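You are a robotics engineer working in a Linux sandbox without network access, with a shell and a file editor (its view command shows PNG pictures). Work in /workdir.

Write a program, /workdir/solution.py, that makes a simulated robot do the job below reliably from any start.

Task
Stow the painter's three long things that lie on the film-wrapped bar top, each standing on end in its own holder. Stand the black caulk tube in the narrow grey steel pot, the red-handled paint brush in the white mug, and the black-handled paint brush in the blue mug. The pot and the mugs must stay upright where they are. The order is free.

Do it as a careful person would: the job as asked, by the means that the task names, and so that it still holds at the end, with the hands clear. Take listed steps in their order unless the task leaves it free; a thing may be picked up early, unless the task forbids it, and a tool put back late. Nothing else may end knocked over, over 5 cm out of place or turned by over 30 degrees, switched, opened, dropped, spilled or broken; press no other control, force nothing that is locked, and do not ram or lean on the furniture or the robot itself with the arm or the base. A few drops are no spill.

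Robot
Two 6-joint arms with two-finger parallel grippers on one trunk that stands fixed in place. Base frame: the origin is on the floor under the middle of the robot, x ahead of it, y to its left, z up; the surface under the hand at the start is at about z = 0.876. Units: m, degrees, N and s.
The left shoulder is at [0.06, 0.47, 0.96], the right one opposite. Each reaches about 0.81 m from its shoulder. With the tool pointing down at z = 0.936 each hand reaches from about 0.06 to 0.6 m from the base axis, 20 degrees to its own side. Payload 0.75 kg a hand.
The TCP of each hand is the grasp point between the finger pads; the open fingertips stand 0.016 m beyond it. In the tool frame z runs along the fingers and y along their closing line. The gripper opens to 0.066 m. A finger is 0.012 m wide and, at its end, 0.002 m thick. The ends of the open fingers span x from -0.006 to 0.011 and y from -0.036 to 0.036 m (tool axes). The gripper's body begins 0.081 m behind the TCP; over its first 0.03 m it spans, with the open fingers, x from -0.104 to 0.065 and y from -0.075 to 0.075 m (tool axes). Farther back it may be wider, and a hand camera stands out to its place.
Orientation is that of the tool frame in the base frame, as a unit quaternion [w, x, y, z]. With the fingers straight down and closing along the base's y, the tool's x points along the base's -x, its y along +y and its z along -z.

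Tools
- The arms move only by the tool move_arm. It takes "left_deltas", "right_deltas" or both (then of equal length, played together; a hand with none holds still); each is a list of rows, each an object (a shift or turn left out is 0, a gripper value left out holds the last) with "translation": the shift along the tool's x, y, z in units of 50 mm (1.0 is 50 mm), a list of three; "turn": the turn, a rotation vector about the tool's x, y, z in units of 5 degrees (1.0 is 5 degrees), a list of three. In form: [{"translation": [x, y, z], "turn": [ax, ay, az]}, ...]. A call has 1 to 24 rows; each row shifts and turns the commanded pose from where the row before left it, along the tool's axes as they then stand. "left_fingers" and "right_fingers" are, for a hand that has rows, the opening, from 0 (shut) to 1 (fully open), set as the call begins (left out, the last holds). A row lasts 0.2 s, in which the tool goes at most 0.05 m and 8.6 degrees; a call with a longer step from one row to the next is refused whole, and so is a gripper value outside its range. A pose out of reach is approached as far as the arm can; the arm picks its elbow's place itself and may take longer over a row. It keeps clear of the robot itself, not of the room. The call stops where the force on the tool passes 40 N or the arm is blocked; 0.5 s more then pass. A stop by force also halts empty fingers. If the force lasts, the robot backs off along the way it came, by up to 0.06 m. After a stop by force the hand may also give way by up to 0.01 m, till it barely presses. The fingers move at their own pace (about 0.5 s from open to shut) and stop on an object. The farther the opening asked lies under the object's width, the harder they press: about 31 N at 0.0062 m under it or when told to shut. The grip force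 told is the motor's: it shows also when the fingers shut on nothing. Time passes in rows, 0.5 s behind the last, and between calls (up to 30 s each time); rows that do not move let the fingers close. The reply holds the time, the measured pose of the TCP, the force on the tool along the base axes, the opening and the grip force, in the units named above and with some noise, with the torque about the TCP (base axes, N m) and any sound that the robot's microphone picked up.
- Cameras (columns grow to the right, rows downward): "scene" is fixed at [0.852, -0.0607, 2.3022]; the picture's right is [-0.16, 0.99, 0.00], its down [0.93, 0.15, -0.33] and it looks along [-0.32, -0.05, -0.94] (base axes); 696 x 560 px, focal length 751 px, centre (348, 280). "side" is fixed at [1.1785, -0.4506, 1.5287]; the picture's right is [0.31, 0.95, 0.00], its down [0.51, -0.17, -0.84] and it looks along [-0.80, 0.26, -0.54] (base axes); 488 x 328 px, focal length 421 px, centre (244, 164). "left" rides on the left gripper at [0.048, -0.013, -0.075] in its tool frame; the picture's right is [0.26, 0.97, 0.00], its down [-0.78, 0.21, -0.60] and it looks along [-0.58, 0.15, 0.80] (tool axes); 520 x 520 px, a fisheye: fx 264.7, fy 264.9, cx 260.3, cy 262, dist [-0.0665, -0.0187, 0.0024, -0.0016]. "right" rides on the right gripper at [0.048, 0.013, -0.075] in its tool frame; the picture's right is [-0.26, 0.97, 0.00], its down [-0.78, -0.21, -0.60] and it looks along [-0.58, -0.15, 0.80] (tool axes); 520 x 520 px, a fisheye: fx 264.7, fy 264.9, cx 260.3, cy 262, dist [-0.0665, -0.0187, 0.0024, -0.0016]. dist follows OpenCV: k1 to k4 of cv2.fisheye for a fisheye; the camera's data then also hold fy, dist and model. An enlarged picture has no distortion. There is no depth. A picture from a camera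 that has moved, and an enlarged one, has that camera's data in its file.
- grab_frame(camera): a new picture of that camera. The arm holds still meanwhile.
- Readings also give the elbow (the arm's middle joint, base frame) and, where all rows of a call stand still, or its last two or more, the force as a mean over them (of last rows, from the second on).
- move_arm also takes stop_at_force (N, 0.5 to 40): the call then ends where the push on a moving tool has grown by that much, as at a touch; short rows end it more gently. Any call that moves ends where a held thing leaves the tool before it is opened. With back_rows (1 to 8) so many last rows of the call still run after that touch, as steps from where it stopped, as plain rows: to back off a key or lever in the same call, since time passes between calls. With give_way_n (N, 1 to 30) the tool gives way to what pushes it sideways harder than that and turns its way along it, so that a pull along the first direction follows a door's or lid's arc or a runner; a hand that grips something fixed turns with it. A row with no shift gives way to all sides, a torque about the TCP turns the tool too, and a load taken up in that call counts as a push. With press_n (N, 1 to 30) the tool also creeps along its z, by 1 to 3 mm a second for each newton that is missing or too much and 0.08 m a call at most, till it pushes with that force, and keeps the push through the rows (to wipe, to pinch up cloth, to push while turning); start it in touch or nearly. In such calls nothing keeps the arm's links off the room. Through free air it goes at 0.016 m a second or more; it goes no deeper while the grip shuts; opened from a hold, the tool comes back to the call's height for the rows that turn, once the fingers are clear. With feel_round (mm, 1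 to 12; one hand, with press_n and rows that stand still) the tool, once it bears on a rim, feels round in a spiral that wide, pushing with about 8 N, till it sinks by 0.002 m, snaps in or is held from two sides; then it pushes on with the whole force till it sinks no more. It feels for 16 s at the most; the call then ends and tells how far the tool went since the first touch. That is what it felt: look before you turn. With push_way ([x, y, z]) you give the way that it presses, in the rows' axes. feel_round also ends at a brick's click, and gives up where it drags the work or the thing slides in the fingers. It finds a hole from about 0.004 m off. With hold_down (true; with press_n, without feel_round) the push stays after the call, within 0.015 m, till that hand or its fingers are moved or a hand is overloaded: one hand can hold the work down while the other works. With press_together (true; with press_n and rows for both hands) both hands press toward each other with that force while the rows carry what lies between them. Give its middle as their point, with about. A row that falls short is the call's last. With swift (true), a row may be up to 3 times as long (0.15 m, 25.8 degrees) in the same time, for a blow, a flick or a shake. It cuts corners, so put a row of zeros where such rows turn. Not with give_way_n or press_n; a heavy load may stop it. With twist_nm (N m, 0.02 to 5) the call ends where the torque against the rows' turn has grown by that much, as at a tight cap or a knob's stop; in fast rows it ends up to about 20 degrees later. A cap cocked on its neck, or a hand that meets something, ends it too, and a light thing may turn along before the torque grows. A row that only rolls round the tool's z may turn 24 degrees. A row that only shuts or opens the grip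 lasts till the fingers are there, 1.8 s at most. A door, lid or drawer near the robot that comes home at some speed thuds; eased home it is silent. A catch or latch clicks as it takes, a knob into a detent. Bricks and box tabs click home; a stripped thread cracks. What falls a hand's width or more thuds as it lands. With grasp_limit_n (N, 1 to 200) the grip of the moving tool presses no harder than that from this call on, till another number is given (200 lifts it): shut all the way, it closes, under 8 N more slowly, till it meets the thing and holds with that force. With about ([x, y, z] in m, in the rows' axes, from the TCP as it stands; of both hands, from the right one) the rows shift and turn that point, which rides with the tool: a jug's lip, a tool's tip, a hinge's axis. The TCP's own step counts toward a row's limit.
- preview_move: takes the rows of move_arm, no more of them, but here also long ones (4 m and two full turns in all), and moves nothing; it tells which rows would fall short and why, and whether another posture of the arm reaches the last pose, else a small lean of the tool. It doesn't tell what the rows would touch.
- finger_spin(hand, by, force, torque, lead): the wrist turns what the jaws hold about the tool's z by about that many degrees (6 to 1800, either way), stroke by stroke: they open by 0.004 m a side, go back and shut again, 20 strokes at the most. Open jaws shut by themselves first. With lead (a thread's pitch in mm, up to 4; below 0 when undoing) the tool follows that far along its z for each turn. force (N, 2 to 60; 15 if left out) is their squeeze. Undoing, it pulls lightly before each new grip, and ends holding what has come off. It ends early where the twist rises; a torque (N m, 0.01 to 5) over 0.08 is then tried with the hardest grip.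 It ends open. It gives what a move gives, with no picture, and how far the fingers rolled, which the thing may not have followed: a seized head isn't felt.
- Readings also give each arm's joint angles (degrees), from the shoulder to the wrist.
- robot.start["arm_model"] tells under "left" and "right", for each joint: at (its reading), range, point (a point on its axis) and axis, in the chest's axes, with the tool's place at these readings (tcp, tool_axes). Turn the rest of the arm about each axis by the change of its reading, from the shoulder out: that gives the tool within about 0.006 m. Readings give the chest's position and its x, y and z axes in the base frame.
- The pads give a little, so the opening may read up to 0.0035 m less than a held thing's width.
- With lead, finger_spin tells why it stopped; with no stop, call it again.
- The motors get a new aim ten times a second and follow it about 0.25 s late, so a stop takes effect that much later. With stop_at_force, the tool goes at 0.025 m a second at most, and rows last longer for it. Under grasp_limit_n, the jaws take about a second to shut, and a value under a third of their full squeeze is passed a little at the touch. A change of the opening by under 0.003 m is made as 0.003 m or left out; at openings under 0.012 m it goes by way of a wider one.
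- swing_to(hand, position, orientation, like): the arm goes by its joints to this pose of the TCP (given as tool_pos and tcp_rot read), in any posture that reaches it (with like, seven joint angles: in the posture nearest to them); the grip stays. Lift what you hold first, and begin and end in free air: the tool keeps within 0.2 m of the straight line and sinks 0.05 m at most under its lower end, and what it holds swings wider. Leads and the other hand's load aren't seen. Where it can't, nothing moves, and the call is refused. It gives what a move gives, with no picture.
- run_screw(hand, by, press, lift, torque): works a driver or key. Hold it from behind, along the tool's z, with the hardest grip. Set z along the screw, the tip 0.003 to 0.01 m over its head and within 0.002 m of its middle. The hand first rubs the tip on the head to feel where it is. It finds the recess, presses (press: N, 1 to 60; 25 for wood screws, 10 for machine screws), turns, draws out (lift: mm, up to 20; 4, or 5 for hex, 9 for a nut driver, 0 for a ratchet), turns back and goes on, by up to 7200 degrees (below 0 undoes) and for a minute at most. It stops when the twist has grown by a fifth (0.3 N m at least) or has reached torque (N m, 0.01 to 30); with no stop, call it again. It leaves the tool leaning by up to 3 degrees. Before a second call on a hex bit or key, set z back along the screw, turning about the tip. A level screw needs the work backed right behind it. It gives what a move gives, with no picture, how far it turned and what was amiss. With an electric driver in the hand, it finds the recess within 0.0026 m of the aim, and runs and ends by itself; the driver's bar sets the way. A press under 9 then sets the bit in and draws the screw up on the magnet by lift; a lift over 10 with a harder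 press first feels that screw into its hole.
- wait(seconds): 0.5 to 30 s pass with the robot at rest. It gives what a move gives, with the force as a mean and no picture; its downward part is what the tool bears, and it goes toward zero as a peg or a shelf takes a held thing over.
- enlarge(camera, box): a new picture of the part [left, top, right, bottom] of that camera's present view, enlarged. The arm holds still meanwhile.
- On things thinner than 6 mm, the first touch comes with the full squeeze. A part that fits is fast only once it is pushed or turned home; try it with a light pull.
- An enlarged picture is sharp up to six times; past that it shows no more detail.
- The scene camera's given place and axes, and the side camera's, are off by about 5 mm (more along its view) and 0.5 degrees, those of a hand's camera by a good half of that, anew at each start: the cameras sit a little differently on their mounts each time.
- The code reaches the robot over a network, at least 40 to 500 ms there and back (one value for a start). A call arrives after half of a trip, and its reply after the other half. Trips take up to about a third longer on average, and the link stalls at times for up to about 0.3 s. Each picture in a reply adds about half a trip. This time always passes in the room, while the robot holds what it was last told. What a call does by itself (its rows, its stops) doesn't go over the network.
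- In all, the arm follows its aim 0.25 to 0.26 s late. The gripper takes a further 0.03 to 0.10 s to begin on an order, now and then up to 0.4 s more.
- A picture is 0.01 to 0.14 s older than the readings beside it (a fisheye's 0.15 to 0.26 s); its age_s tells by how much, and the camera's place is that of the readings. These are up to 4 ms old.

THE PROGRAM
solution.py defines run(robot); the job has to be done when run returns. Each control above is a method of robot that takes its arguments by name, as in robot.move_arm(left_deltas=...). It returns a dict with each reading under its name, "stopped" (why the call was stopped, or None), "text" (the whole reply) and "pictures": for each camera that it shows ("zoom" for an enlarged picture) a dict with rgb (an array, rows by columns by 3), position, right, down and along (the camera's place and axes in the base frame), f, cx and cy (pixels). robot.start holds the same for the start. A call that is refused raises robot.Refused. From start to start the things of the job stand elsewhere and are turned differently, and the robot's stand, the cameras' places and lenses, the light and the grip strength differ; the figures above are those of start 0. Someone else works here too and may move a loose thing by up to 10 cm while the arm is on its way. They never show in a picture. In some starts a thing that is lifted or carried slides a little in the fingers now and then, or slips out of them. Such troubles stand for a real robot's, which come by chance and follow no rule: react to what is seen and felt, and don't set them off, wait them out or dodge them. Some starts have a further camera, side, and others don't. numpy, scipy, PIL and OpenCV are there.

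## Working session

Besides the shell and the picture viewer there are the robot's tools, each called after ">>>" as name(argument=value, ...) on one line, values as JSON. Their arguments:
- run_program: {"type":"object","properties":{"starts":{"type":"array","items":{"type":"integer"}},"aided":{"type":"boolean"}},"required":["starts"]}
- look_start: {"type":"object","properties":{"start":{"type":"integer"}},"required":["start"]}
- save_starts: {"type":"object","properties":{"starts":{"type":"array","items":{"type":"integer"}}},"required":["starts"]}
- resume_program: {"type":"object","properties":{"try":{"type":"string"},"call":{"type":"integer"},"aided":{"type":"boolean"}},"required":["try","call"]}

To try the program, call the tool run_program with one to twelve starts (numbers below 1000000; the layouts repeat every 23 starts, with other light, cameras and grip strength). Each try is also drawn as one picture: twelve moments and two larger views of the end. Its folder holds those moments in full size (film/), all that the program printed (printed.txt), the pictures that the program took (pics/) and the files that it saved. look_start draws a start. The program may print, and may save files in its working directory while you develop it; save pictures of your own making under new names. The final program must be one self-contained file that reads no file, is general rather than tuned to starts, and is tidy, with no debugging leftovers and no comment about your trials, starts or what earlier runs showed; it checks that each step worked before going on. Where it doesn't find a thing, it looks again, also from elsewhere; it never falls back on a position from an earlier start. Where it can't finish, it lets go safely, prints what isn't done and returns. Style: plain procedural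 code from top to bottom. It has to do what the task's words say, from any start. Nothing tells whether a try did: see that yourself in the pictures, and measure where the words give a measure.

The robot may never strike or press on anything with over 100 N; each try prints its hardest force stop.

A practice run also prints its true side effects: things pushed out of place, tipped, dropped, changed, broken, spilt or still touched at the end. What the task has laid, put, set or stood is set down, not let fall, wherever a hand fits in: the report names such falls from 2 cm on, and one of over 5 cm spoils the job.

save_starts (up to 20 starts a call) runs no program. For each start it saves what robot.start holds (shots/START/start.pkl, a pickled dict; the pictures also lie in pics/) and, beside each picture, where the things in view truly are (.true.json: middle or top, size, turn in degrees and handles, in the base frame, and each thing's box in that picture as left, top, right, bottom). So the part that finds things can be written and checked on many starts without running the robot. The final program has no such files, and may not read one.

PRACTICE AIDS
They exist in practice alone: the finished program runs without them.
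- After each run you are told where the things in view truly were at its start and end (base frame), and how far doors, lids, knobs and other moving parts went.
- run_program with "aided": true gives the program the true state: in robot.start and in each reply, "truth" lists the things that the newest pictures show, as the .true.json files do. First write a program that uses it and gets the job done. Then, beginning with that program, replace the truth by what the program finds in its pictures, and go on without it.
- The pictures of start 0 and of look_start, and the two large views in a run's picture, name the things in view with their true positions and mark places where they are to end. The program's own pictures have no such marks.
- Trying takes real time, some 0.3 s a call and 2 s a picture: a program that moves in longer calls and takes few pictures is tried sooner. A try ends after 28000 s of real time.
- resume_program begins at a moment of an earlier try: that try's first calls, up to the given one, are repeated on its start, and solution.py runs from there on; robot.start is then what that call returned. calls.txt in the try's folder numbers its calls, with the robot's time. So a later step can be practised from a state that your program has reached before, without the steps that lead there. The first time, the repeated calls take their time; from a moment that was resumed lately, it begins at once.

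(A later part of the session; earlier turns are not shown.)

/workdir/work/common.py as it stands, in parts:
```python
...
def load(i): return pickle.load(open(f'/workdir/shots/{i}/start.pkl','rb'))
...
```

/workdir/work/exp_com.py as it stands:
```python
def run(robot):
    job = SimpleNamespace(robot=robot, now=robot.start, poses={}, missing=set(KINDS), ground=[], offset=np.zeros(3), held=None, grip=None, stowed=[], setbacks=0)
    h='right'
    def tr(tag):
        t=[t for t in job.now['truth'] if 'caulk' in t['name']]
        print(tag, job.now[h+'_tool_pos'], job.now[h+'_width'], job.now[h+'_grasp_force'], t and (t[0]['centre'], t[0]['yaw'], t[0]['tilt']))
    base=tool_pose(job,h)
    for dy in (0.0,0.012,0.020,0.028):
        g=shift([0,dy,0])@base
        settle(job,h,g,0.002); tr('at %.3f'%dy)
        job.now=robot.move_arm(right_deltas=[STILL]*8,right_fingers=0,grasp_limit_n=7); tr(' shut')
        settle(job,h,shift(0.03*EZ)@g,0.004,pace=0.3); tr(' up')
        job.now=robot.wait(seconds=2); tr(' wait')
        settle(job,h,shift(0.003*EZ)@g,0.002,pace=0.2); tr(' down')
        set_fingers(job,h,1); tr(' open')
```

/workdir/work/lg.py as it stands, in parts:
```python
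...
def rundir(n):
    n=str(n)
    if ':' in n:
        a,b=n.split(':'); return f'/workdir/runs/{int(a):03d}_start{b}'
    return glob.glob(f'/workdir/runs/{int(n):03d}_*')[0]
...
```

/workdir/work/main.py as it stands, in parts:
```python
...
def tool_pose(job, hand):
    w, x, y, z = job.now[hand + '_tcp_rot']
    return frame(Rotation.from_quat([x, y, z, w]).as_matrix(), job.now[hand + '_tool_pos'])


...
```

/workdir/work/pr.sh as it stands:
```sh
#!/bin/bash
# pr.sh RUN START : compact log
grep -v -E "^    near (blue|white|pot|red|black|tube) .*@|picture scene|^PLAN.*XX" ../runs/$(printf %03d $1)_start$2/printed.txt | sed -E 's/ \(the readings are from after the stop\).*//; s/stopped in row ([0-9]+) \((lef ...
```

```bash
cd /workdir/work; ./pr.sh 18 103 | sed -n 1,400p | grep -v "picture\|in_place" | cut -c1-150 | tail -120
```

```text
    SIGHT 0.51 holder [584.,92.,979.] ax[0.054,0.01,0.998] foot in holder [32.6,25.6,140.3] ax [0.058,-0.022,0.998]
  #168 t242 left rows 4 {} pos [622.9,86.9,1136.4] F [-22.,20.,-14.] w 0.0376 STOP r4 40 N
    CREEP short -12.6 Fz -14 z 1136.4
    SIGHT 0.35 holder [586.,96.,979.] ax[0.055,0.01,0.998] foot in holder [8.2,-5.6,102.2] ax [0.194,-0.062,0.979]
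  #171 t243 left rows 4 {} pos [623.4,86.6,1127.1] F [-23.,20.,-15.] w 0.0376 STOP r4 40 N
    CREEP short -2.0 Fz -14 z 1172.5
Setback: the black-handled brush did not go into the blue mug.
    held black True 0.69/0.69 tcp in thing [11.,-2.,152.2] tilt 17.2 side -0.7 foot [612.6,122.5,1030.4] ax [0.151,-0.031,0.988]
    near blue 0.30 [580.,84.,968.] ax[0.038,-0.059,0.998]
    bar blue 0.40 [567.,-613.,974.] ax[0.017,-0.008,1.]
Setback: the blue mug is not where it was.
    bar blue 0.67 [605.,127.,974.] ax[0.016,0.01,1.]
    held black True 0.68/0.68 tcp in thing [11.1,-2.1,152.5] tilt 17.2 side -0.6 foot [613.8,123.5,1021.1] ax [0.155,-0.031,0.987]
    near blue 0.30 [581.,85.,967.] ax[0.029,-0.062,0.998]
    bar blue 0.42 [578.,-634.,974.] ax[0.014,-0.009,1.]
Setback: the blue mug is not where it was.
    bar blue 0.63 [605.,127.,974.] ax[0.017,0.009,1.]
    held black True 0.66/0.66 tcp in thing [11.2,-2.1,152.1] tilt 17.5 side -0.6 foot [616.2,126.8,1021.3] ax [0.149,-0.031,0.988]
    near blue 0.30 [582.,85.,968.] ax[0.041,-0.046,0.998]
    bar blue 0.41 [577.,-642.,973.] ax[0.015,-0.009,1.]
Setback: the blue mug is not where it was.
    bar blue 0.63 [605.,126.,974.] ax[0.016,-0.001,1.]
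    held black True 0.69/0.69 tcp in thing [10.9,-2.,152.2] tilt 17.4 side -0.6 foot [612.5,122.3,1021.4] ax [0.152,-0.042,0.988]
    near blue 0.29 [581.,84.,965.] ax[0.011,-0.079,0.997]
    bar blue 0.41 [579.,-627.,974.] ax[0.013,-0.011,1.]
Setback: the blue mug is not where it was.
    bar blue 0.57 [605.,126.,974.] ax[0.014,-0.001,1.]
    held black True 0.69/0.69 tcp in thing [11.,-1.9,152.4] tilt 17.3 side -0.6 foot [613.3,123.4,1021.2] ax [0.158,-0.024,0.987]
    near blue 0.32 [582.,85.,968.] ax[0.036,-0.052,0.998]
    bar blue 0.41 [576.,-635.,974.] ax[0.016,0.006,1.]
Setback: the blue mug is not where it was.
    CREEP short 30.5 Fz 21 z 906.5
    EASE z 906.7 Fz 2
  #205 t296 left rows 4 {'left_fingers': 1} pos [411.7,87.1,907.9] F [3.,4.,6.] w 0.0650  
    bar tube 0.17 [722.,93.,903.] ax[-0.003,-0.999,-0.04]
    bar blue 0.84 [601.,125.,976.] ax[-0.027,0.001,1.]
    bar black 0.73 [407.,81.,891.] ax[-0.307,0.95,-0.052]
PLAN red cost 0.74 left tilt 15
    near red 0.79 [395.,207.,892.] ax[-0.982,-0.175,0.076]
    near red 0.49 [400.,218.,886.] ax[-0.983,-0.178,0.04]
    near red 0.33 [404.,218.,891.] ax[-0.98,-0.191,0.046]
    offset [-5.6,27.9,0.]
    CREEP short 7.8 Fz 20 z 902.0
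    EASE z 901.8 Fz 5
  #228 t328 left rows 4 {'left_fingers': 0} pos [400.3,217.2,901.6] F [-3.,0.,4.] w 0.0373  
    held red True 0.82/0.82 tcp in thing [8.4,-1.9,154.6] tilt 17.2 side 0.3 foot [504.3,380.2,1019.4] ax [0.103,0.057,0.993]
    near white 0.67 [498.,337.,967.] ax[0.009,-0.011,1.]
    SIGHT 0.46 holder [498.,337.,969.] ax[-0.,-0.008,1.] foot in holder [6.6,43.1,145.3] ax [0.103,0.065,0.993]
    CREEP short -2.3 Fz 7 z 1140.6
    SIGHT 0.24 holder [493.,342.,969.] ax[-0.,-0.008,1.] foot in holder [14.2,0.6,112.7] ax [0.13,0.084,0.988]
    CREEP short 2.4 Fz -9 z 1160.4
Setback: the red-handled brush did not go into the white mug.
    held red True 0.83/0.83 tcp in thing [7.9,-1.6,154.2] tilt 17.3 side 0.2 foot [502.4,375.7,1019.1] ax [0.138,0.08,0.987]
    near white 0.70 [497.,336.,969.] ax[0.059,0.024,0.998]
    SIGHT 0.53 holder [497.,336.,970.] ax[0.076,0.038,0.996] foot in holder [1.8,37.7,145.7] ax [0.062,0.042,0.997]
    CREEP short -3.2 Fz 6 z 1137.5
    SIGHT 0.35 holder [493.,342.,970.] ax[0.076,0.038,0.996] foot in holder [15.6,2.2,112.] ax [0.135,0.079,0.988]
    CREEP short 0.6 Fz 2 z 1091.5
    SIGHT 0.18 holder [491.,341.,970.] ax[0.076,0.038,0.996] foot in holder [15.6,7.7,65.8] ax [0.13,0.087,0.988]
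    CREEP short 1.0 Fz -10 z 1160.2
Setback: the red-handled brush did not go into the white mug.
    held red True 0.84/0.84 tcp in thing [8.4,-1.7,154.3] tilt 17.7 side 0.1 foot [502.6,378.3,1025.8] ax [0.123,0.084,0.989]
    near white 0.70 [497.,335.,972.] ax[0.044,0.037,0.998]
    SIGHT 0.43 holder [497.,336.,968.] ax[0.038,0.035,0.999] foot in holder [3.6,40.3,154.1] ax [0.085,0.049,0.995]
    CREEP short -0.8 Fz 7 z 1139.6
    SIGHT 0.39 holder [492.,341.,968.] ax[0.038,0.035,0.999] foot in holder [16.2,0.1,114.3] ax [0.138,0.08,0.987]
    CREEP short 2.2 Fz 2 z 1092.6
    SIGHT 0.23 holder [492.,342.,968.] ax[0.038,0.035,0.999] foot in holder [11.,5.2,67.2] ax [0.124,0.092,0.988]
    CREEP short 13.8 Fz 14 z 1031.9
    EASE z 1031.5 Fz 3
  #296 t408 left rows 4 {'left_fingers': 1} pos [518.6,362.1,1028.3] F [-7.,5.,0.] w 0.0661  
    near white 0.52 [486.,370.,957.] ax[-0.023,0.061,0.998]
    STAND red thing 0.61 foot [-2.8,7.5,7.3] lean 19
    bar tube 0.17 [718.,98.,903.] ax[-0.003,-0.999,-0.041]
    bar red 0.14 [404.,85.,892.] ax[-0.253,0.968,0.001]
PLAN black cost 0.50 left tilt 15
    near black 0.71 [395.,74.,895.] ax[-0.464,0.886,0.]
    near black 0.66 [402.,78.,887.] ax[-0.472,0.882,-0.022]
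    near black 0.63 [408.,79.,892.] ax[-0.477,0.879,-0.011]
    offset [-1.1,21.,0.]
    CREEP short 11.5 Fz 21 z 906.9
    EASE z 907.0 Fz 8
  #319 t446 left rows 4 {'left_fingers': 0} pos [402.3,78.8,906.1] F [-3.,1.,10.] w 0.0374  
    held black True 0.68/0.68 tcp in thing [9.1,-2.1,150.7] tilt 13.9 side -0.3 foot [612.3,118.8,1027.8] ax [0.163,-0.029,0.986]
    near blue 0.40 [584.,92.,984.] ax[0.031,-0.006,0.999]
    bar blue 0.36 [583.,-623.,974.] ax[-0.014,-0.008,1.]
Setback: the blue mug is not where it was.
    bar blue 0.50 [607.,124.,974.] ax[0.015,-0.003,1.]
    held black True 0.74/0.74 tcp in thing [9.,-2.2,150.8] tilt 14.2 side -0.7 foot [614.4,121.3,1020.9] ax [0.157,-0.019,0.987]
    bar blue 0.53 [606.,125.,974.] ax[0.002,0.017,1.]
    near blue 0.40 [587.,93.,984.] ax[0.076,0.017,0.997]
    bar blue 0.26 [583.,83.,973.] ax[0.053,-0.056,0.997]
Setback: the blue mug is not where it was.
    bar blue 0.52 [606.,125.,974.] ax[0.002,0.017,1.]
    held black True 0.69/0.69 tcp in thing [8.9,-2.3,151.1] tilt 15.3 side -0.7 foot [619.,119.3,1019.9] ax [0.135,-0.029,0.99]
    near blue 0.38 [584.,93.,984.] ax[0.02,-0.011,1.]
    SIGHT 0.39 holder [585.,92.,978.] ax[0.008,-0.004,1.] foot in holder [34.1,27.2,136.7] ax [0.128,-0.025,0.992]
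    CREEP short -1.8 Fz 9 z 1146.8
    SIGHT 0.33 holder [585.,100.,978.] ax[0.008,-0.004,1.] foot in holder [12.,-10.3,113.3] ax [0.165,-0.04,0.986]
    CREEP short 3.3 Fz 0 z 1102.2
    SIGHT 0.25 holder [588.,97.,978.] ax[0.008,-0.004,1.] foot in holder [9.2,1.5,68.3] ax [0.146,-0.029,0.989]
    CREEP short 10.8 Fz 19 z 1037.0
    EASE z 1035.9 Fz 5
  #363 t501 left rows 4 {'left_fingers': 1} pos [608.,94.7,1025.6] F [-2.,4.,3.] w 0.0661  
    near blue 0.54 [595.,132.,978.] ax[0.009,0.125,0.992]
    STAND black thing 0.40 foot [-0.,2.,0.2] lean 17
Setback: the black-handled brush is not seen standing in the blue mug.
    bar tube 0.17 [723.,91.,903.] ax[-0.003,-0.999,-0.04]
    bar red 0.12 [555.,383.,892.] ax[0.195,0.981,0.]
    bar black 0.46 [714.,306.,892.] ax[-0.729,0.684,0.022]
    near blue 0.58 [607.,142.,965.] ax[-0.02,0.105,0.994]
    STAND black thing 0.56 foot [9.3,12.1,6.7] lean 23
Done: the caulk tube in the steel pot.
Done: the black-handled brush in the blue mug.
Done: the red-handled brush in the white mug.
END latex caulk tube [0.544, -0.286, 1.02] tilt 0 [0.88, 1.16]
END sash brush [0.489, 0.327, 0.986] tilt 92 [0.879, 1.093]
END paint brush [0.597, 0.081, 0.994] tilt 92 [0.887, 1.101]
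END mug [0.508, 0.357, 0.923] tilt 0 [0.876, 0.971]
END stirrer pot [0.543, -0.285, 0.926] tilt 0 [0.876, 0.976]
```

View /workdir/runs/018_start104/film.png

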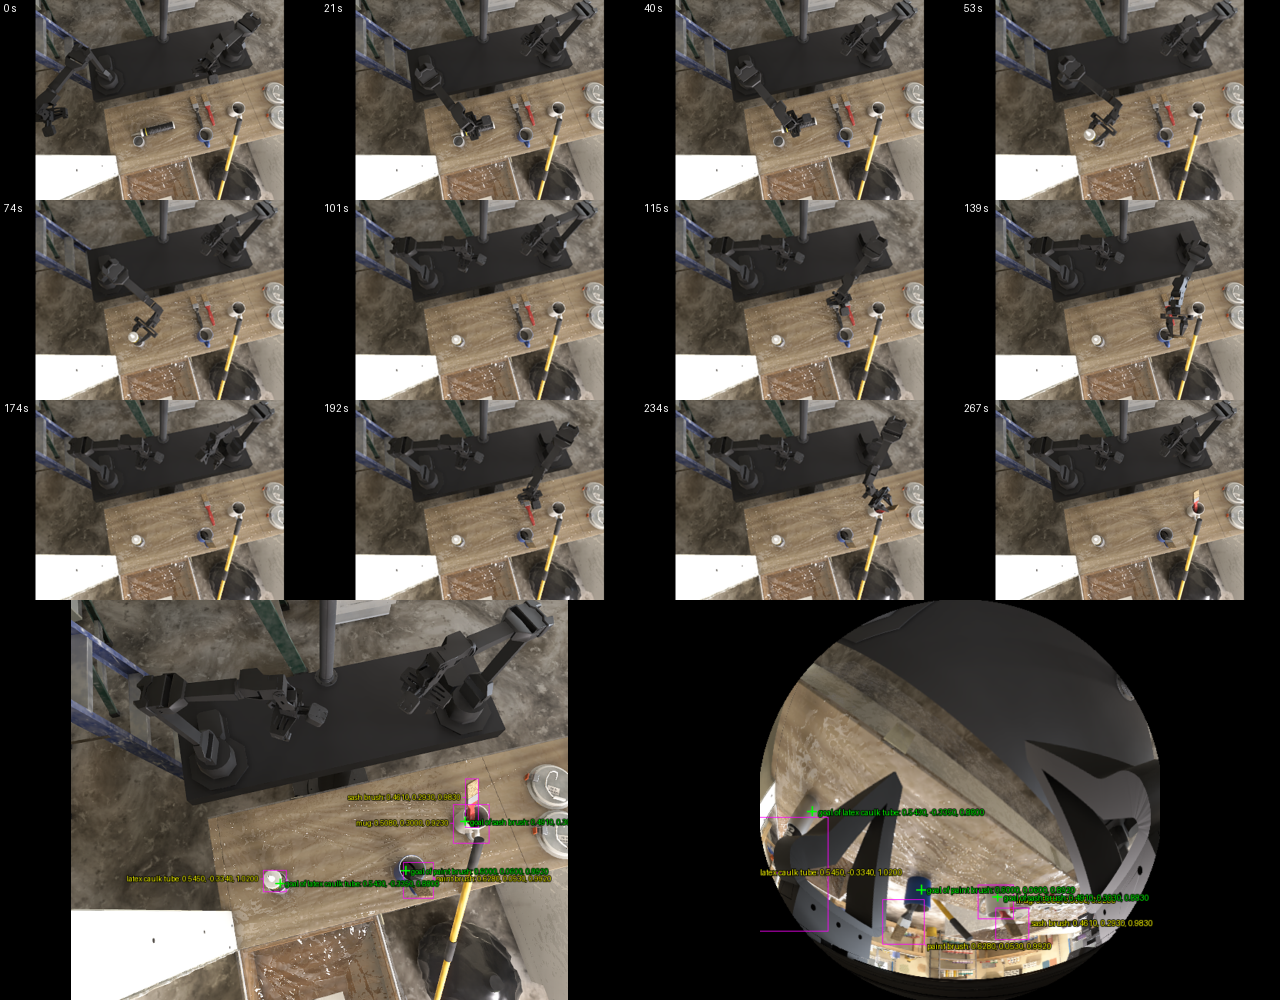

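```bash
cd /workdir/work; cat > rel.py <<'EOF'
from lg import *
r,a,b=sys.argv[1],int(sys.argv[2]),int(sys.argv[3])
L=pickle.load(open(rundir(r)+'/log.pkl','rb'))
for e in L:
    if e[0]=='call' and a<=e[1]<=b:
        if e[2]=='move_arm':
            h='left' if 'left_deltas' in e[3] else 'right'; now=e[4]
            T=tool_pose(SimpleNamespace(now=now),h)
            d=sum(np.array(x['translation']) for x in e[3][h+'_deltas'])*50
            print(e[1],'t%.1f'%now['time_s'],'cmd',np.round(T[:3,:3]@d,1),'pos',np.round(T[:3,3]*1000,1),'z',np.round(T[:3,2],2),'F',now[h+'_force'],'w',now[h+'_width'])
        else:
            print(e[1],e[2])
        for t in e[4].get('truth') or []:
            if e[2]!='move_arm' and any(k in t['name'] for k in sys.argv[4:]) and 'tilt' in t: print('       ',t['name'],t['centre'],t['tilt'],t.get('yaw'))
EOF
python3 rel.py 18:102 178 191 sash mug; python3 rel.py 18:104 154 182 sash mug; python3 lg.py 18:104 4 480 160 161 166 167 182 186
```

```text
178 grab_frame
        sash brush [0.518, 0.428, 1.054] 81 39.0
        mug [0.508, 0.407, 0.923] 0 0.0
        mug [0.617, 0.16, 0.933] 2 0.0
179 enlarge
        sash brush [0.518, 0.428, 1.054] 81 39.0
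        mug [0.508, 0.407, 0.923] 0 0.0
        mug [0.617, 0.16, 0.933] 2 0.0
180 t280.9 cmd [ -0.8  -1.8 -12. ] pos [ 516.2  428.7 1089.2] z [ 0.75  0.5  -0.43] F [-0.1, -0.9, 5.7] w 0.0372
181 t282.2 cmd [  0.8  -2.5 -12. ] pos [ 517.5  425.6 1075.8] z [ 0.76  0.49 -0.43] F [0.3, -0.9, 4.5] w 0.0372
182 t283.6 cmd [ -0.4   0.7 -12. ] pos [ 517.4  426.6 1064.9] z [ 0.75  0.5  -0.43] F [0.3, -0.8, 5.9] w 0.0372
183 t284.9 cmd [ -0.4  -0.4 -12.1] pos [ 517.6  425.5 1053.3] z [ 0.75  0.49 -0.44] F [-1.5, -1.2, 4.9] w 0.0372
184 t286.1 cmd [ -0.5   0.7 -11.9] pos [ 517.   425.8 1041.5] z [ 0.75  0.49 -0.44] F [0.5, -1.4, 6.0] w 0.0372
185 t287.4 cmd [  0.4   0.6 -11.9] pos [ 518.   427.4 1040.1] z [ 0.77  0.49 -0.41] F [1.5, -4.2, 13.0] w 0.0372
186 t288.5 cmd [0. 0. 4.] pos [ 518.1  427.5 1040.1] z [ 0.77  0.49 -0.41] F [-5.8, 1.9, 7.2] w 0.0372
187 t289.6 cmd [ 0. -0.  3.] pos [ 518.2  427.2 1040.2] z [ 0.77  0.49 -0.41] F [-5.4, 3.3, 3.4] w 0.0372
188 t290.7 cmd [0. 0. 3.] pos [ 518.1  427.  1040.1] z [ 0.76  0.49 -0.42] F [-0.9, 2.2, 1.7] w 0.0372
189 t292.4 cmd [0. 0. 0.] pos [ 517.1  426.7 1037.9] z [ 0.76  0.49 -0.43] F [0.8, -1.6, 3.1] w 0.066
190 t295.0 cmd [-52.5 -34.8  30.5] pos [ 467.4  389.7 1058. ] z [ 0.75  0.5  -0.44] F [13.3, -6.4, -1.0] w 0.066
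191 grab_frame
        sash brush [0.464, 0.39, 0.983] 120 -149.0
        mug [0.508, 0.407, 0.923] 0 0.0
        mug [0.617, 0.16, 0.933] 2 0.0
154 grab_frame
        sash brush [0.514, 0.316, 1.131] 80 55.0
        mug [0.508, 0.307, 0.923] 0 0.0
        mug [0.617, 0.06, 0.933] 2 0.0
155 grab_frame
        sash brush [0.514, 0.316, 1.132] 80 55.0
        mug [0.508, 0.307, 0.923] 0 0.0
        mug [0.617, 0.06, 0.933] 2 0.0
156 enlarge
        sash brush [0.514, 0.316, 1.132] 80 55.0
        mug [0.508, 0.307, 0.923] 0 0.0
        mug [0.617, 0.06, 0.933] 2 0.0
157 t212.4 cmd [2.8 9.2 0.5] pos [ 516.1  327.4 1174.4] z [ 0.76  0.51 -0.39] F [-12.0, 11.2, -8.6] w 0.0372
158 t213.8 cmd [ -0.9  -0.3 -16. ] pos [ 516.   327.7 1161.2] z [ 0.77  0.51 -0.39] F [4.9, -4.7, 5.8] w 0.0372
159 t215.2 cmd [ -0.8  -0.7 -16.1] pos [ 515.4  327.5 1145.1] z [ 0.77  0.51 -0.39] F [6.0, -5.0, 5.9] w 0.0372
160 grab_frame
        sash brush [0.517, 0.328, 1.102] 81 43.0
        mug [0.508, 0.307, 0.923] 0 0.0
        mug [0.617, 0.06, 0.933] 2 0.0
161 enlarge
        sash brush [0.517, 0.328, 1.102] 81 43.0
        mug [0.508, 0.307, 0.923] 0 0.0
        mug [0.617, 0.06, 0.933] 2 0.0
162 t216.8 cmd [ -0.8  -1.5 -16.1] pos [ 513.7  326.7 1133. ] z [ 0.77  0.51 -0.39] F [2.2, -0.3, 4.9] w 0.0372
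163 t218.2 cmd [  0.7  -0.6 -16.1] pos [ 513.6  325.8 1116.4] z [ 0.77  0.51 -0.39] F [1.4, -2.4, 5.9] w 0.0372
164 t219.6 cmd [  0.9   0.3 -16. ] pos [ 514.8  325.7 1101.3] z [ 0.77  0.51 -0.39] F [0.0, -2.0, 5.7] w 0.0372
165 t220.8 cmd [-0.2  0.4 -6.2] pos [ 515.5  326.5 1095.3] z [ 0.77  0.51 -0.38] F [0.5, -0.8, 4.5] w 0.0372
166 grab_frame
        sash brush [0.517, 0.327, 1.053] 81 43.0
        mug [0.508, 0.307, 0.923] 0 0.0
        mug [0.617, 0.06, 0.933] 2 0.0
167 enlarge
        sash brush [0.517, 0.327, 1.053] 81 43.0
        mug [0.508, 0.307, 0.923] 0 0.0
        mug [0.617, 0.06, 0.933] 2 0.0
168 t222.2 cmd [ -1.2  -1.9 -12.1] pos [ 514.3  326.2 1082.9] z [ 0.76  0.51 -0.39] F [3.0, -2.6, 5.7] w 0.037
169 t223.4 cmd [ -0.   -1.5 -12. ] pos [ 515.1  324.6 1070.6] z [ 0.76  0.51 -0.39] F [2.8, -2.6, 5.4] w 0.037
170 t224.6 cmd [ -0.7  -0.  -11.9] pos [ 513.8  323.8 1058.7] z [ 0.77  0.51 -0.39] F [3.1, -3.1, 5.1] w 0.037
171 t225.7 cmd [  0.5   0.9 -12. ] pos [ 513.7  322.8 1047.4] z [ 0.77  0.5  -0.39] F [1.7, -3.7, 5.6] w 0.037
172 t226.9 cmd [  0.8   1.9 -11.9] pos [ 515.5  323.7 1041.8] z [ 0.78  0.5  -0.38] F [0.8, -4.9, 9.3] w 0.037
173 t228.2 cmd [ -0.9   1.  -12.3] pos [ 516.6  326.5 1041.4] z [ 0.78  0.51 -0.36] F [-0.8, 1.6, 15.5] w 0.037
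174 t229.2 cmd [0. 0. 5.] pos [ 516.   327.2 1041.4] z [ 0.78  0.51 -0.37] F [-4.8, 5.6, 8.8] w 0.037
175 t230.1 cmd [0. 0. 3.] pos [ 516.1  327.2 1041.5] z [ 0.77  0.51 -0.37] F [-7.4, 6.3, 5.8] w 0.037
176 t231.1 cmd [0. 0. 3.] pos [ 516.   327.2 1041.5] z [ 0.77  0.51 -0.38] F [-3.8, 5.0, 4.4] w 0.037
177 t232.1 cmd [0. 0. 3.] pos [ 515.8  327.1 1041.5] z [ 0.77  0.51 -0.38] F [-3.8, 4.9, 4.5] w 0.037
178 t233.1 cmd [0. 0. 3.] pos [ 515.6  326.8 1041.6] z [ 0.77  0.51 -0.39] F [-2.9, 2.7, 3.0] w 0.037
179 t234.1 cmd [ 0. -0.  3.] pos [ 515.5  326.7 1041.5] z [ 0.77  0.51 -0.39] F [-4.2, 4.8, 0.8] w 0.037
180 t235.6 cmd [0. 0. 0.] pos [ 514.1  327.  1039. ] z [ 0.76  0.51 -0.4 ] F [-3.4, 5.0, -0.1] w 0.066
181 t238.0 cmd [-52.5 -36.6  28.3] pos [ 463.3  289.4 1057.2] z [ 0.75  0.52 -0.4 ] F [7.5, -7.4, -4.0] w 0.066
182 grab_frame
        sash brush [0.463, 0.291, 0.983] 121 -148.0
        mug [0.507, 0.307, 0.923] 0 -2.0
        mug [0.617, 0.06, 0.933] 2 0.0
```

View /workdir/work/a.png

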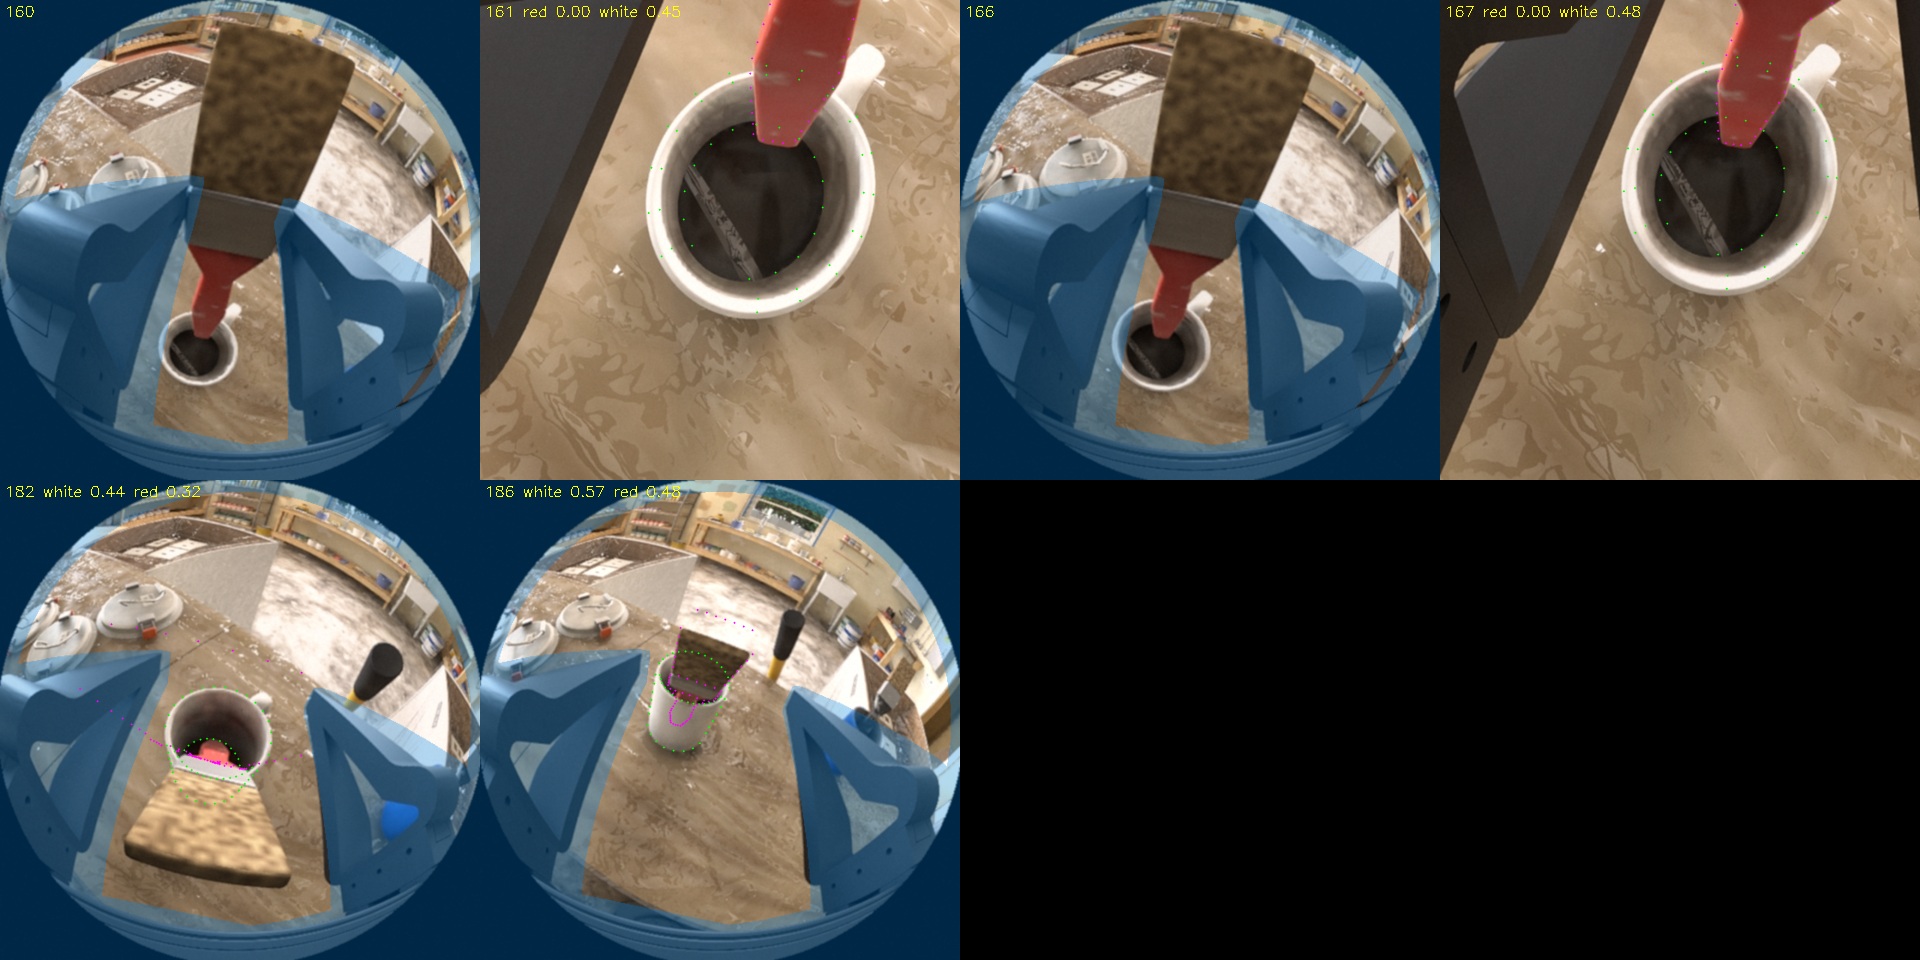

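```bash
cd /workdir/work; cat > rel2.py <<'EOF'
from lg import *
for r in sys.argv[1:]:
    L=[e for e in pickle.load(open(rundir(r)+'/log.pkl','rb')) if e[0]=='call']
    for i,e in enumerate(L):
        if e[2]=='move_arm' and 1 in (e[3].get('left_fingers'),e[3].get('right_fingers')):
            h='left' if 'left_deltas' in e[3] else 'right'
            prev=[x for x in L[:i] if x[2]=='move_arm'][-1][4]
            if not(0.035<prev[h+'_width']<0.039 and prev[h+'_tool_pos'][2]>0.98): continue
            before=[x for x in L[:i] if x[2]=='grab_frame'][-1]; after=[x for x in L[i:] if x[2]=='grab_frame'][0]
            p0=np.array([x for x in L[:L.index(before)] if x[2]=='move_arm'][-1][4][h+'_tool_pos']); p1=np.array(prev[h+'_tool_pos'])
            for name,z in (('sash brush',0.883),('paint brush',0.892)):
                tb=[t for t in before[4]['truth'] if t['name']==name and abs(t['centre'][2]-1.06)<0.03]
                if not tb: continue
                tb=tb[0]; m=[t for t in before[4]['truth'] if 'top' in t and abs(t['top'][2]-z)<0.002][0]['top']
                ta=[t for t in after[4]['truth'] if t['name']==name][0]
                c=np.array(tb['centre'])+p1-p0
                print(r,e[1],name,'set: centre off',np.round((c-m)*1000),'tilt',tb['tilt'],tb['yaw'],'| after',np.round((np.array(ta['centre'])-m)*1000),ta['tilt'],ta['yaw'])
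EOF
python3 rel2.py 18:101 18:102 18:103 18:104 14:1 14:4 14:10 12:10 2>&1 | tail -20; grep -c . ../runs/018_start104/calls.txt; ./pr.sh 18 101 | grep -v "picture" | head -70 | cut -c1-150
```

```text
18:101 247 sash brush set: centre off [ 22.  22. 108.] tilt 81 48.0 | after [ 22.  22. 110.] 78 46.0
18:102 137 paint brush set: centre off [ 23.   5. 112.] tilt 83 21.0 | after [ 28.   2. 100.] 61 2.0
18:102 189 sash brush set: centre off [ 28.  20. 110.] tilt 81 39.0 | after [-26. -17. 100.] 120 -149.0
18:103 296 sash brush set: centre off [ 29. -12. 114.] tilt 83 -19.0 | after [  0. -30. 107.] 91 -96.0
18:103 363 paint brush set: centre off [  0. -33. 115.] tilt 85 -82.0 | after [ -3. -29. 102.] 92 -91.0
18:104 126 paint brush set: centre off [ 20.   0. 111.] tilt 84 -1.0 | after [ 28.  -7. 100.] 61 -13.0
18:104 180 sash brush set: centre off [ 27.  20. 116.] tilt 81 43.0 | after [-27. -16. 100.] 121 -148.0
14:1 103 paint brush set: centre off [-38.   2. 110.] tilt 102 176.0 | after [-34.   2.  99.] 122 179.0
14:1 209 sash brush set: centre off [-65. -24. 117.] tilt 119 -163.0 | after [-55. -21. 119.] 142 -159.0
14:4 162 paint brush set: centre off [ 25.   2. 111.] tilt 99 -10.0 | after [ 26.   5. 111.] 100 0.0
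14:4 220 sash brush set: centre off [-36. -35. 107.] tilt 117 -141.0 | after [-21. -22. 100.] 120 -134.0
14:10 152 paint brush set: centre off [ 16.   6. 111.] tilt 87 25.0 | after [-30. -10. 104.] 112 -172.0
14:10 264 sash brush set: centre off [-22. -19. 111.] tilt 99 -141.0 | after [-22. -19. 111.] 100 -141.0
12:10 142 paint brush set: centre off [ 20.  10. 111.] tilt 79 29.0 | after [ 27.   9. 100.] 61 17.0
12:10 267 sash brush set: centre off [ 19.  23. 111.] tilt 79 59.0 | after [ 24.  21. 100.] 59 41.0
187
    bar blue 0.77 [690.,106.,977.] ax[-0.016,0.009,1.]
    bar white 0.83 [474.,387.,976.] ax[0.01,-0.011,1.]
    bar pot 0.86 [596.,-406.,977.] ax[-0.003,-0.003,1.]
    bar tube 0.78 [583.,-174.,903.] ax[-0.001,-1.,-0.014]
    bar red 0.90 [497.,195.,891.] ax[-0.999,0.012,0.049]
    bar black 0.73 [501.,57.,892.] ax[-0.073,0.997,-0.003]
    broom 0.77 [730.,276.,970.] ax[0.662,-0.166,-0.731]
PLAN tube cost 1.21 right tilt 25
    near tube 0.48 [598.,-163.,893.] ax[0.03,-0.994,-0.104]
    near tube 0.52 [594.,-164.,895.] ax[0.,-0.998,-0.07]
    near tube 0.34 [593.,-162.,885.] ax[-0.002,-1.,-0.013]
    offset [9.7,11.3,0.]
    CREEP short 7.8 Fz 14 z 893.7
    EASE z 893.7 Fz 6
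  #18 t35 right rows 4 {'right_fingers': 0} pos [592.4,-161.9,893.7] F [23.,8.,12.] w 0.0425  
  #20 t38 right rows 5 {} pos [580.1,-153.2,924.5] F [-8.,-4.,-2.] w 0.0425 STOP r3 40 N
  #22 t41 right rows 20 {} pos [570.6,-161.,904.7] F [-26.,-12.,-6.] w 0.0425 STOP r3 40 N
  #23 t44 right rows 24 {} pos [567.,-172.8,900.5] F [-12.,-6.,-3.] w 0.0425 STOP r4 40 N
    ring 0.83    foot 0.72    held tube True 0.42/0.38 tcp in thing [-5.,0.7,116.1] tilt 13.8 side 0.4 foot [531.7,-383.5,1031.6] ax [0.116,-0.162,0.9
Setback: the caulk tube moved in the fingers.
    ring 0.81    foot 0.74    held tube True 0.38/0.32 tcp in thing [-4.7,1.,116.5] tilt 13.7 side 0.4 foot [547.7,-408.8,1031.] ax [-0.004,-0.005,1.]
    near pot 0.80 [612.,-400.,976.] ax[0.007,0.006,1.]
    SIGHT 0.77 holder [611.,-401.,975.] ax[0.007,0.013,1.] foot in holder [-63.8,-9.,155.] ax [-0.011,-0.017,1.]
    CREEP short -2.6 Fz 1 z 1119.3
    SIGHT 0.69 holder [611.,-400.,975.] ax[0.007,0.013,1.] foot in holder [1.3,-0.2,127.4] ax [0.002,-0.002,1.]
    in_place (0.09799999999999999, 0.2) True n 15 median 0.38 mm
    in_place (-0.001, 0.011) True n 15 median 0.77 mm
    CREEP short 1.6 Fz 1 z 1105.5
    SIGHT 0.67 holder [611.,-401.,975.] ax[0.007,0.014,1.] foot in holder [0.7,0.2,113.7] ax [-0.007,-0.001,1.]
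    in_place (0.09799999999999999, 0.2) True n 15 median 0.53 mm
    in_place (-0.001, 0.011) True n 16 median 1.06 mm
    CREEP short 2.3 Fz 2 z 1079.1
    SIGHT 0.61 holder [609.,-400.,975.] ax[0.007,0.014,1.] foot in holder [1.5,-0.5,87.3] ax [0.005,0.001,1.]
    in_place (0.09799999999999999, 0.2) True n 16 median 0.41 mm
    CREEP short -3.7 Fz -0 z 1038.1
    SIGHT 0.58 holder [611.,-399.,975.] ax[0.007,0.014,1.] foot in holder [-1.9,1.5,46.3] ax [0.004,-0.004,1.]
    in_place (0.09799999999999999, 0.2) True n 14 median 0.24 mm
    CREEP short 13.8 Fz 14 z 994.6
    EASE z 995.3 Fz 2
  #79 t108 right rows 4 {'right_fingers': 1} pos [613.1,-401.9,995.3] F [3.,1.,0.] w 0.0659  
    near pot 0.48 [609.,-397.,979.] ax[-0.013,0.014,1.]
    STAND tube thing 0.73 foot [2.2,-0.2,1.] lean 0
    bar tube 0.11 [733.,673.,903.] ax[0.398,0.915,-0.07]
PLAN black cost 3.49 left tilt 15
    near black 0.74 [506.,59.,901.] ax[-0.154,0.986,-0.066]
    near black 0.13 [496.,47.,910.] ax[-0.054,0.997,-0.048]
Setback: the black-handled brush is not where it was.
    bar tube 0.11 [733.,673.,903.] ax[0.398,0.915,-0.068]
    near black 0.17 [498.,46.,892.] ax[0.003,1.,0.015]
    bar black 0.79 [492.,20.,892.] ax[-0.073,0.997,0.01]
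PLAN black cost 3.78 left tilt 25
    near black 0.76 [486.,11.,902.] ax[-0.156,0.986,-0.059]
    near black 0.75 [486.,12.,902.] ax[-0.158,0.986,-0.057]
    near black 0.65 [487.,15.,903.] ax[-0.157,0.986,-0.057]
    offset [4.8,6.1,0.]
    CREEP short 2.7 Fz 11 z 909.0
    EASE z 909.1 Fz 4
  #115 t165 left rows 4 {'left_fingers': 0} pos [487.2,20.4,909.2] F [2.,-2.,7.] w 0.0374  
    held black True 0.58/0.58 tcp in thing [4.8,2.3,153.7] tilt 17.7 side 1.4 foot [662.6,123.4,1022.6] ax [-0.037,-0.02,0.999]
Setback: the black-handled brush moved in the fingers.
    held black True 0.76/0.76 tcp in thing [6.3,0.9,153.9] tilt 20.8 side -1.0 foot [694.,104.,1022.3] ax [-0.201,0.047,0.978]
    near blue 0.79 [684.,90.,997.] ax[-0.047,0.098,0.994]
    SIGHT 0.68 holder [684.,90.,994.] ax[-0.06,0.103,0.993] foot in holder [11.7,11.1,123.5] ax [-0.142,-0.054,0.988]
    CREEP short -15.4 Fz 1 z 1146.2
    SIGHT 0.67 holder [681.,92.,994.] ax[-0.06,0.103,0.993] foot in holder [-10.,2.1,100.2] ax [-0.155,0.007,0.988]
    in_place (0.129, 0.2) True n 18 median 0.30 mm
    in_place (-0.001, 0.06) False n 0 median 0.00 mm
    CREEP short -8.5 Fz -7 z 1189.2
Setback: the black-handled brush did not go into the blue mug.
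    held black True 0.69/0.69 tcp in thing [6.5,0.5,154.1] tilt 20.7 side -0.8 foot [683.,110.,1027.] ax [-0.159,0.027,0.987]
```

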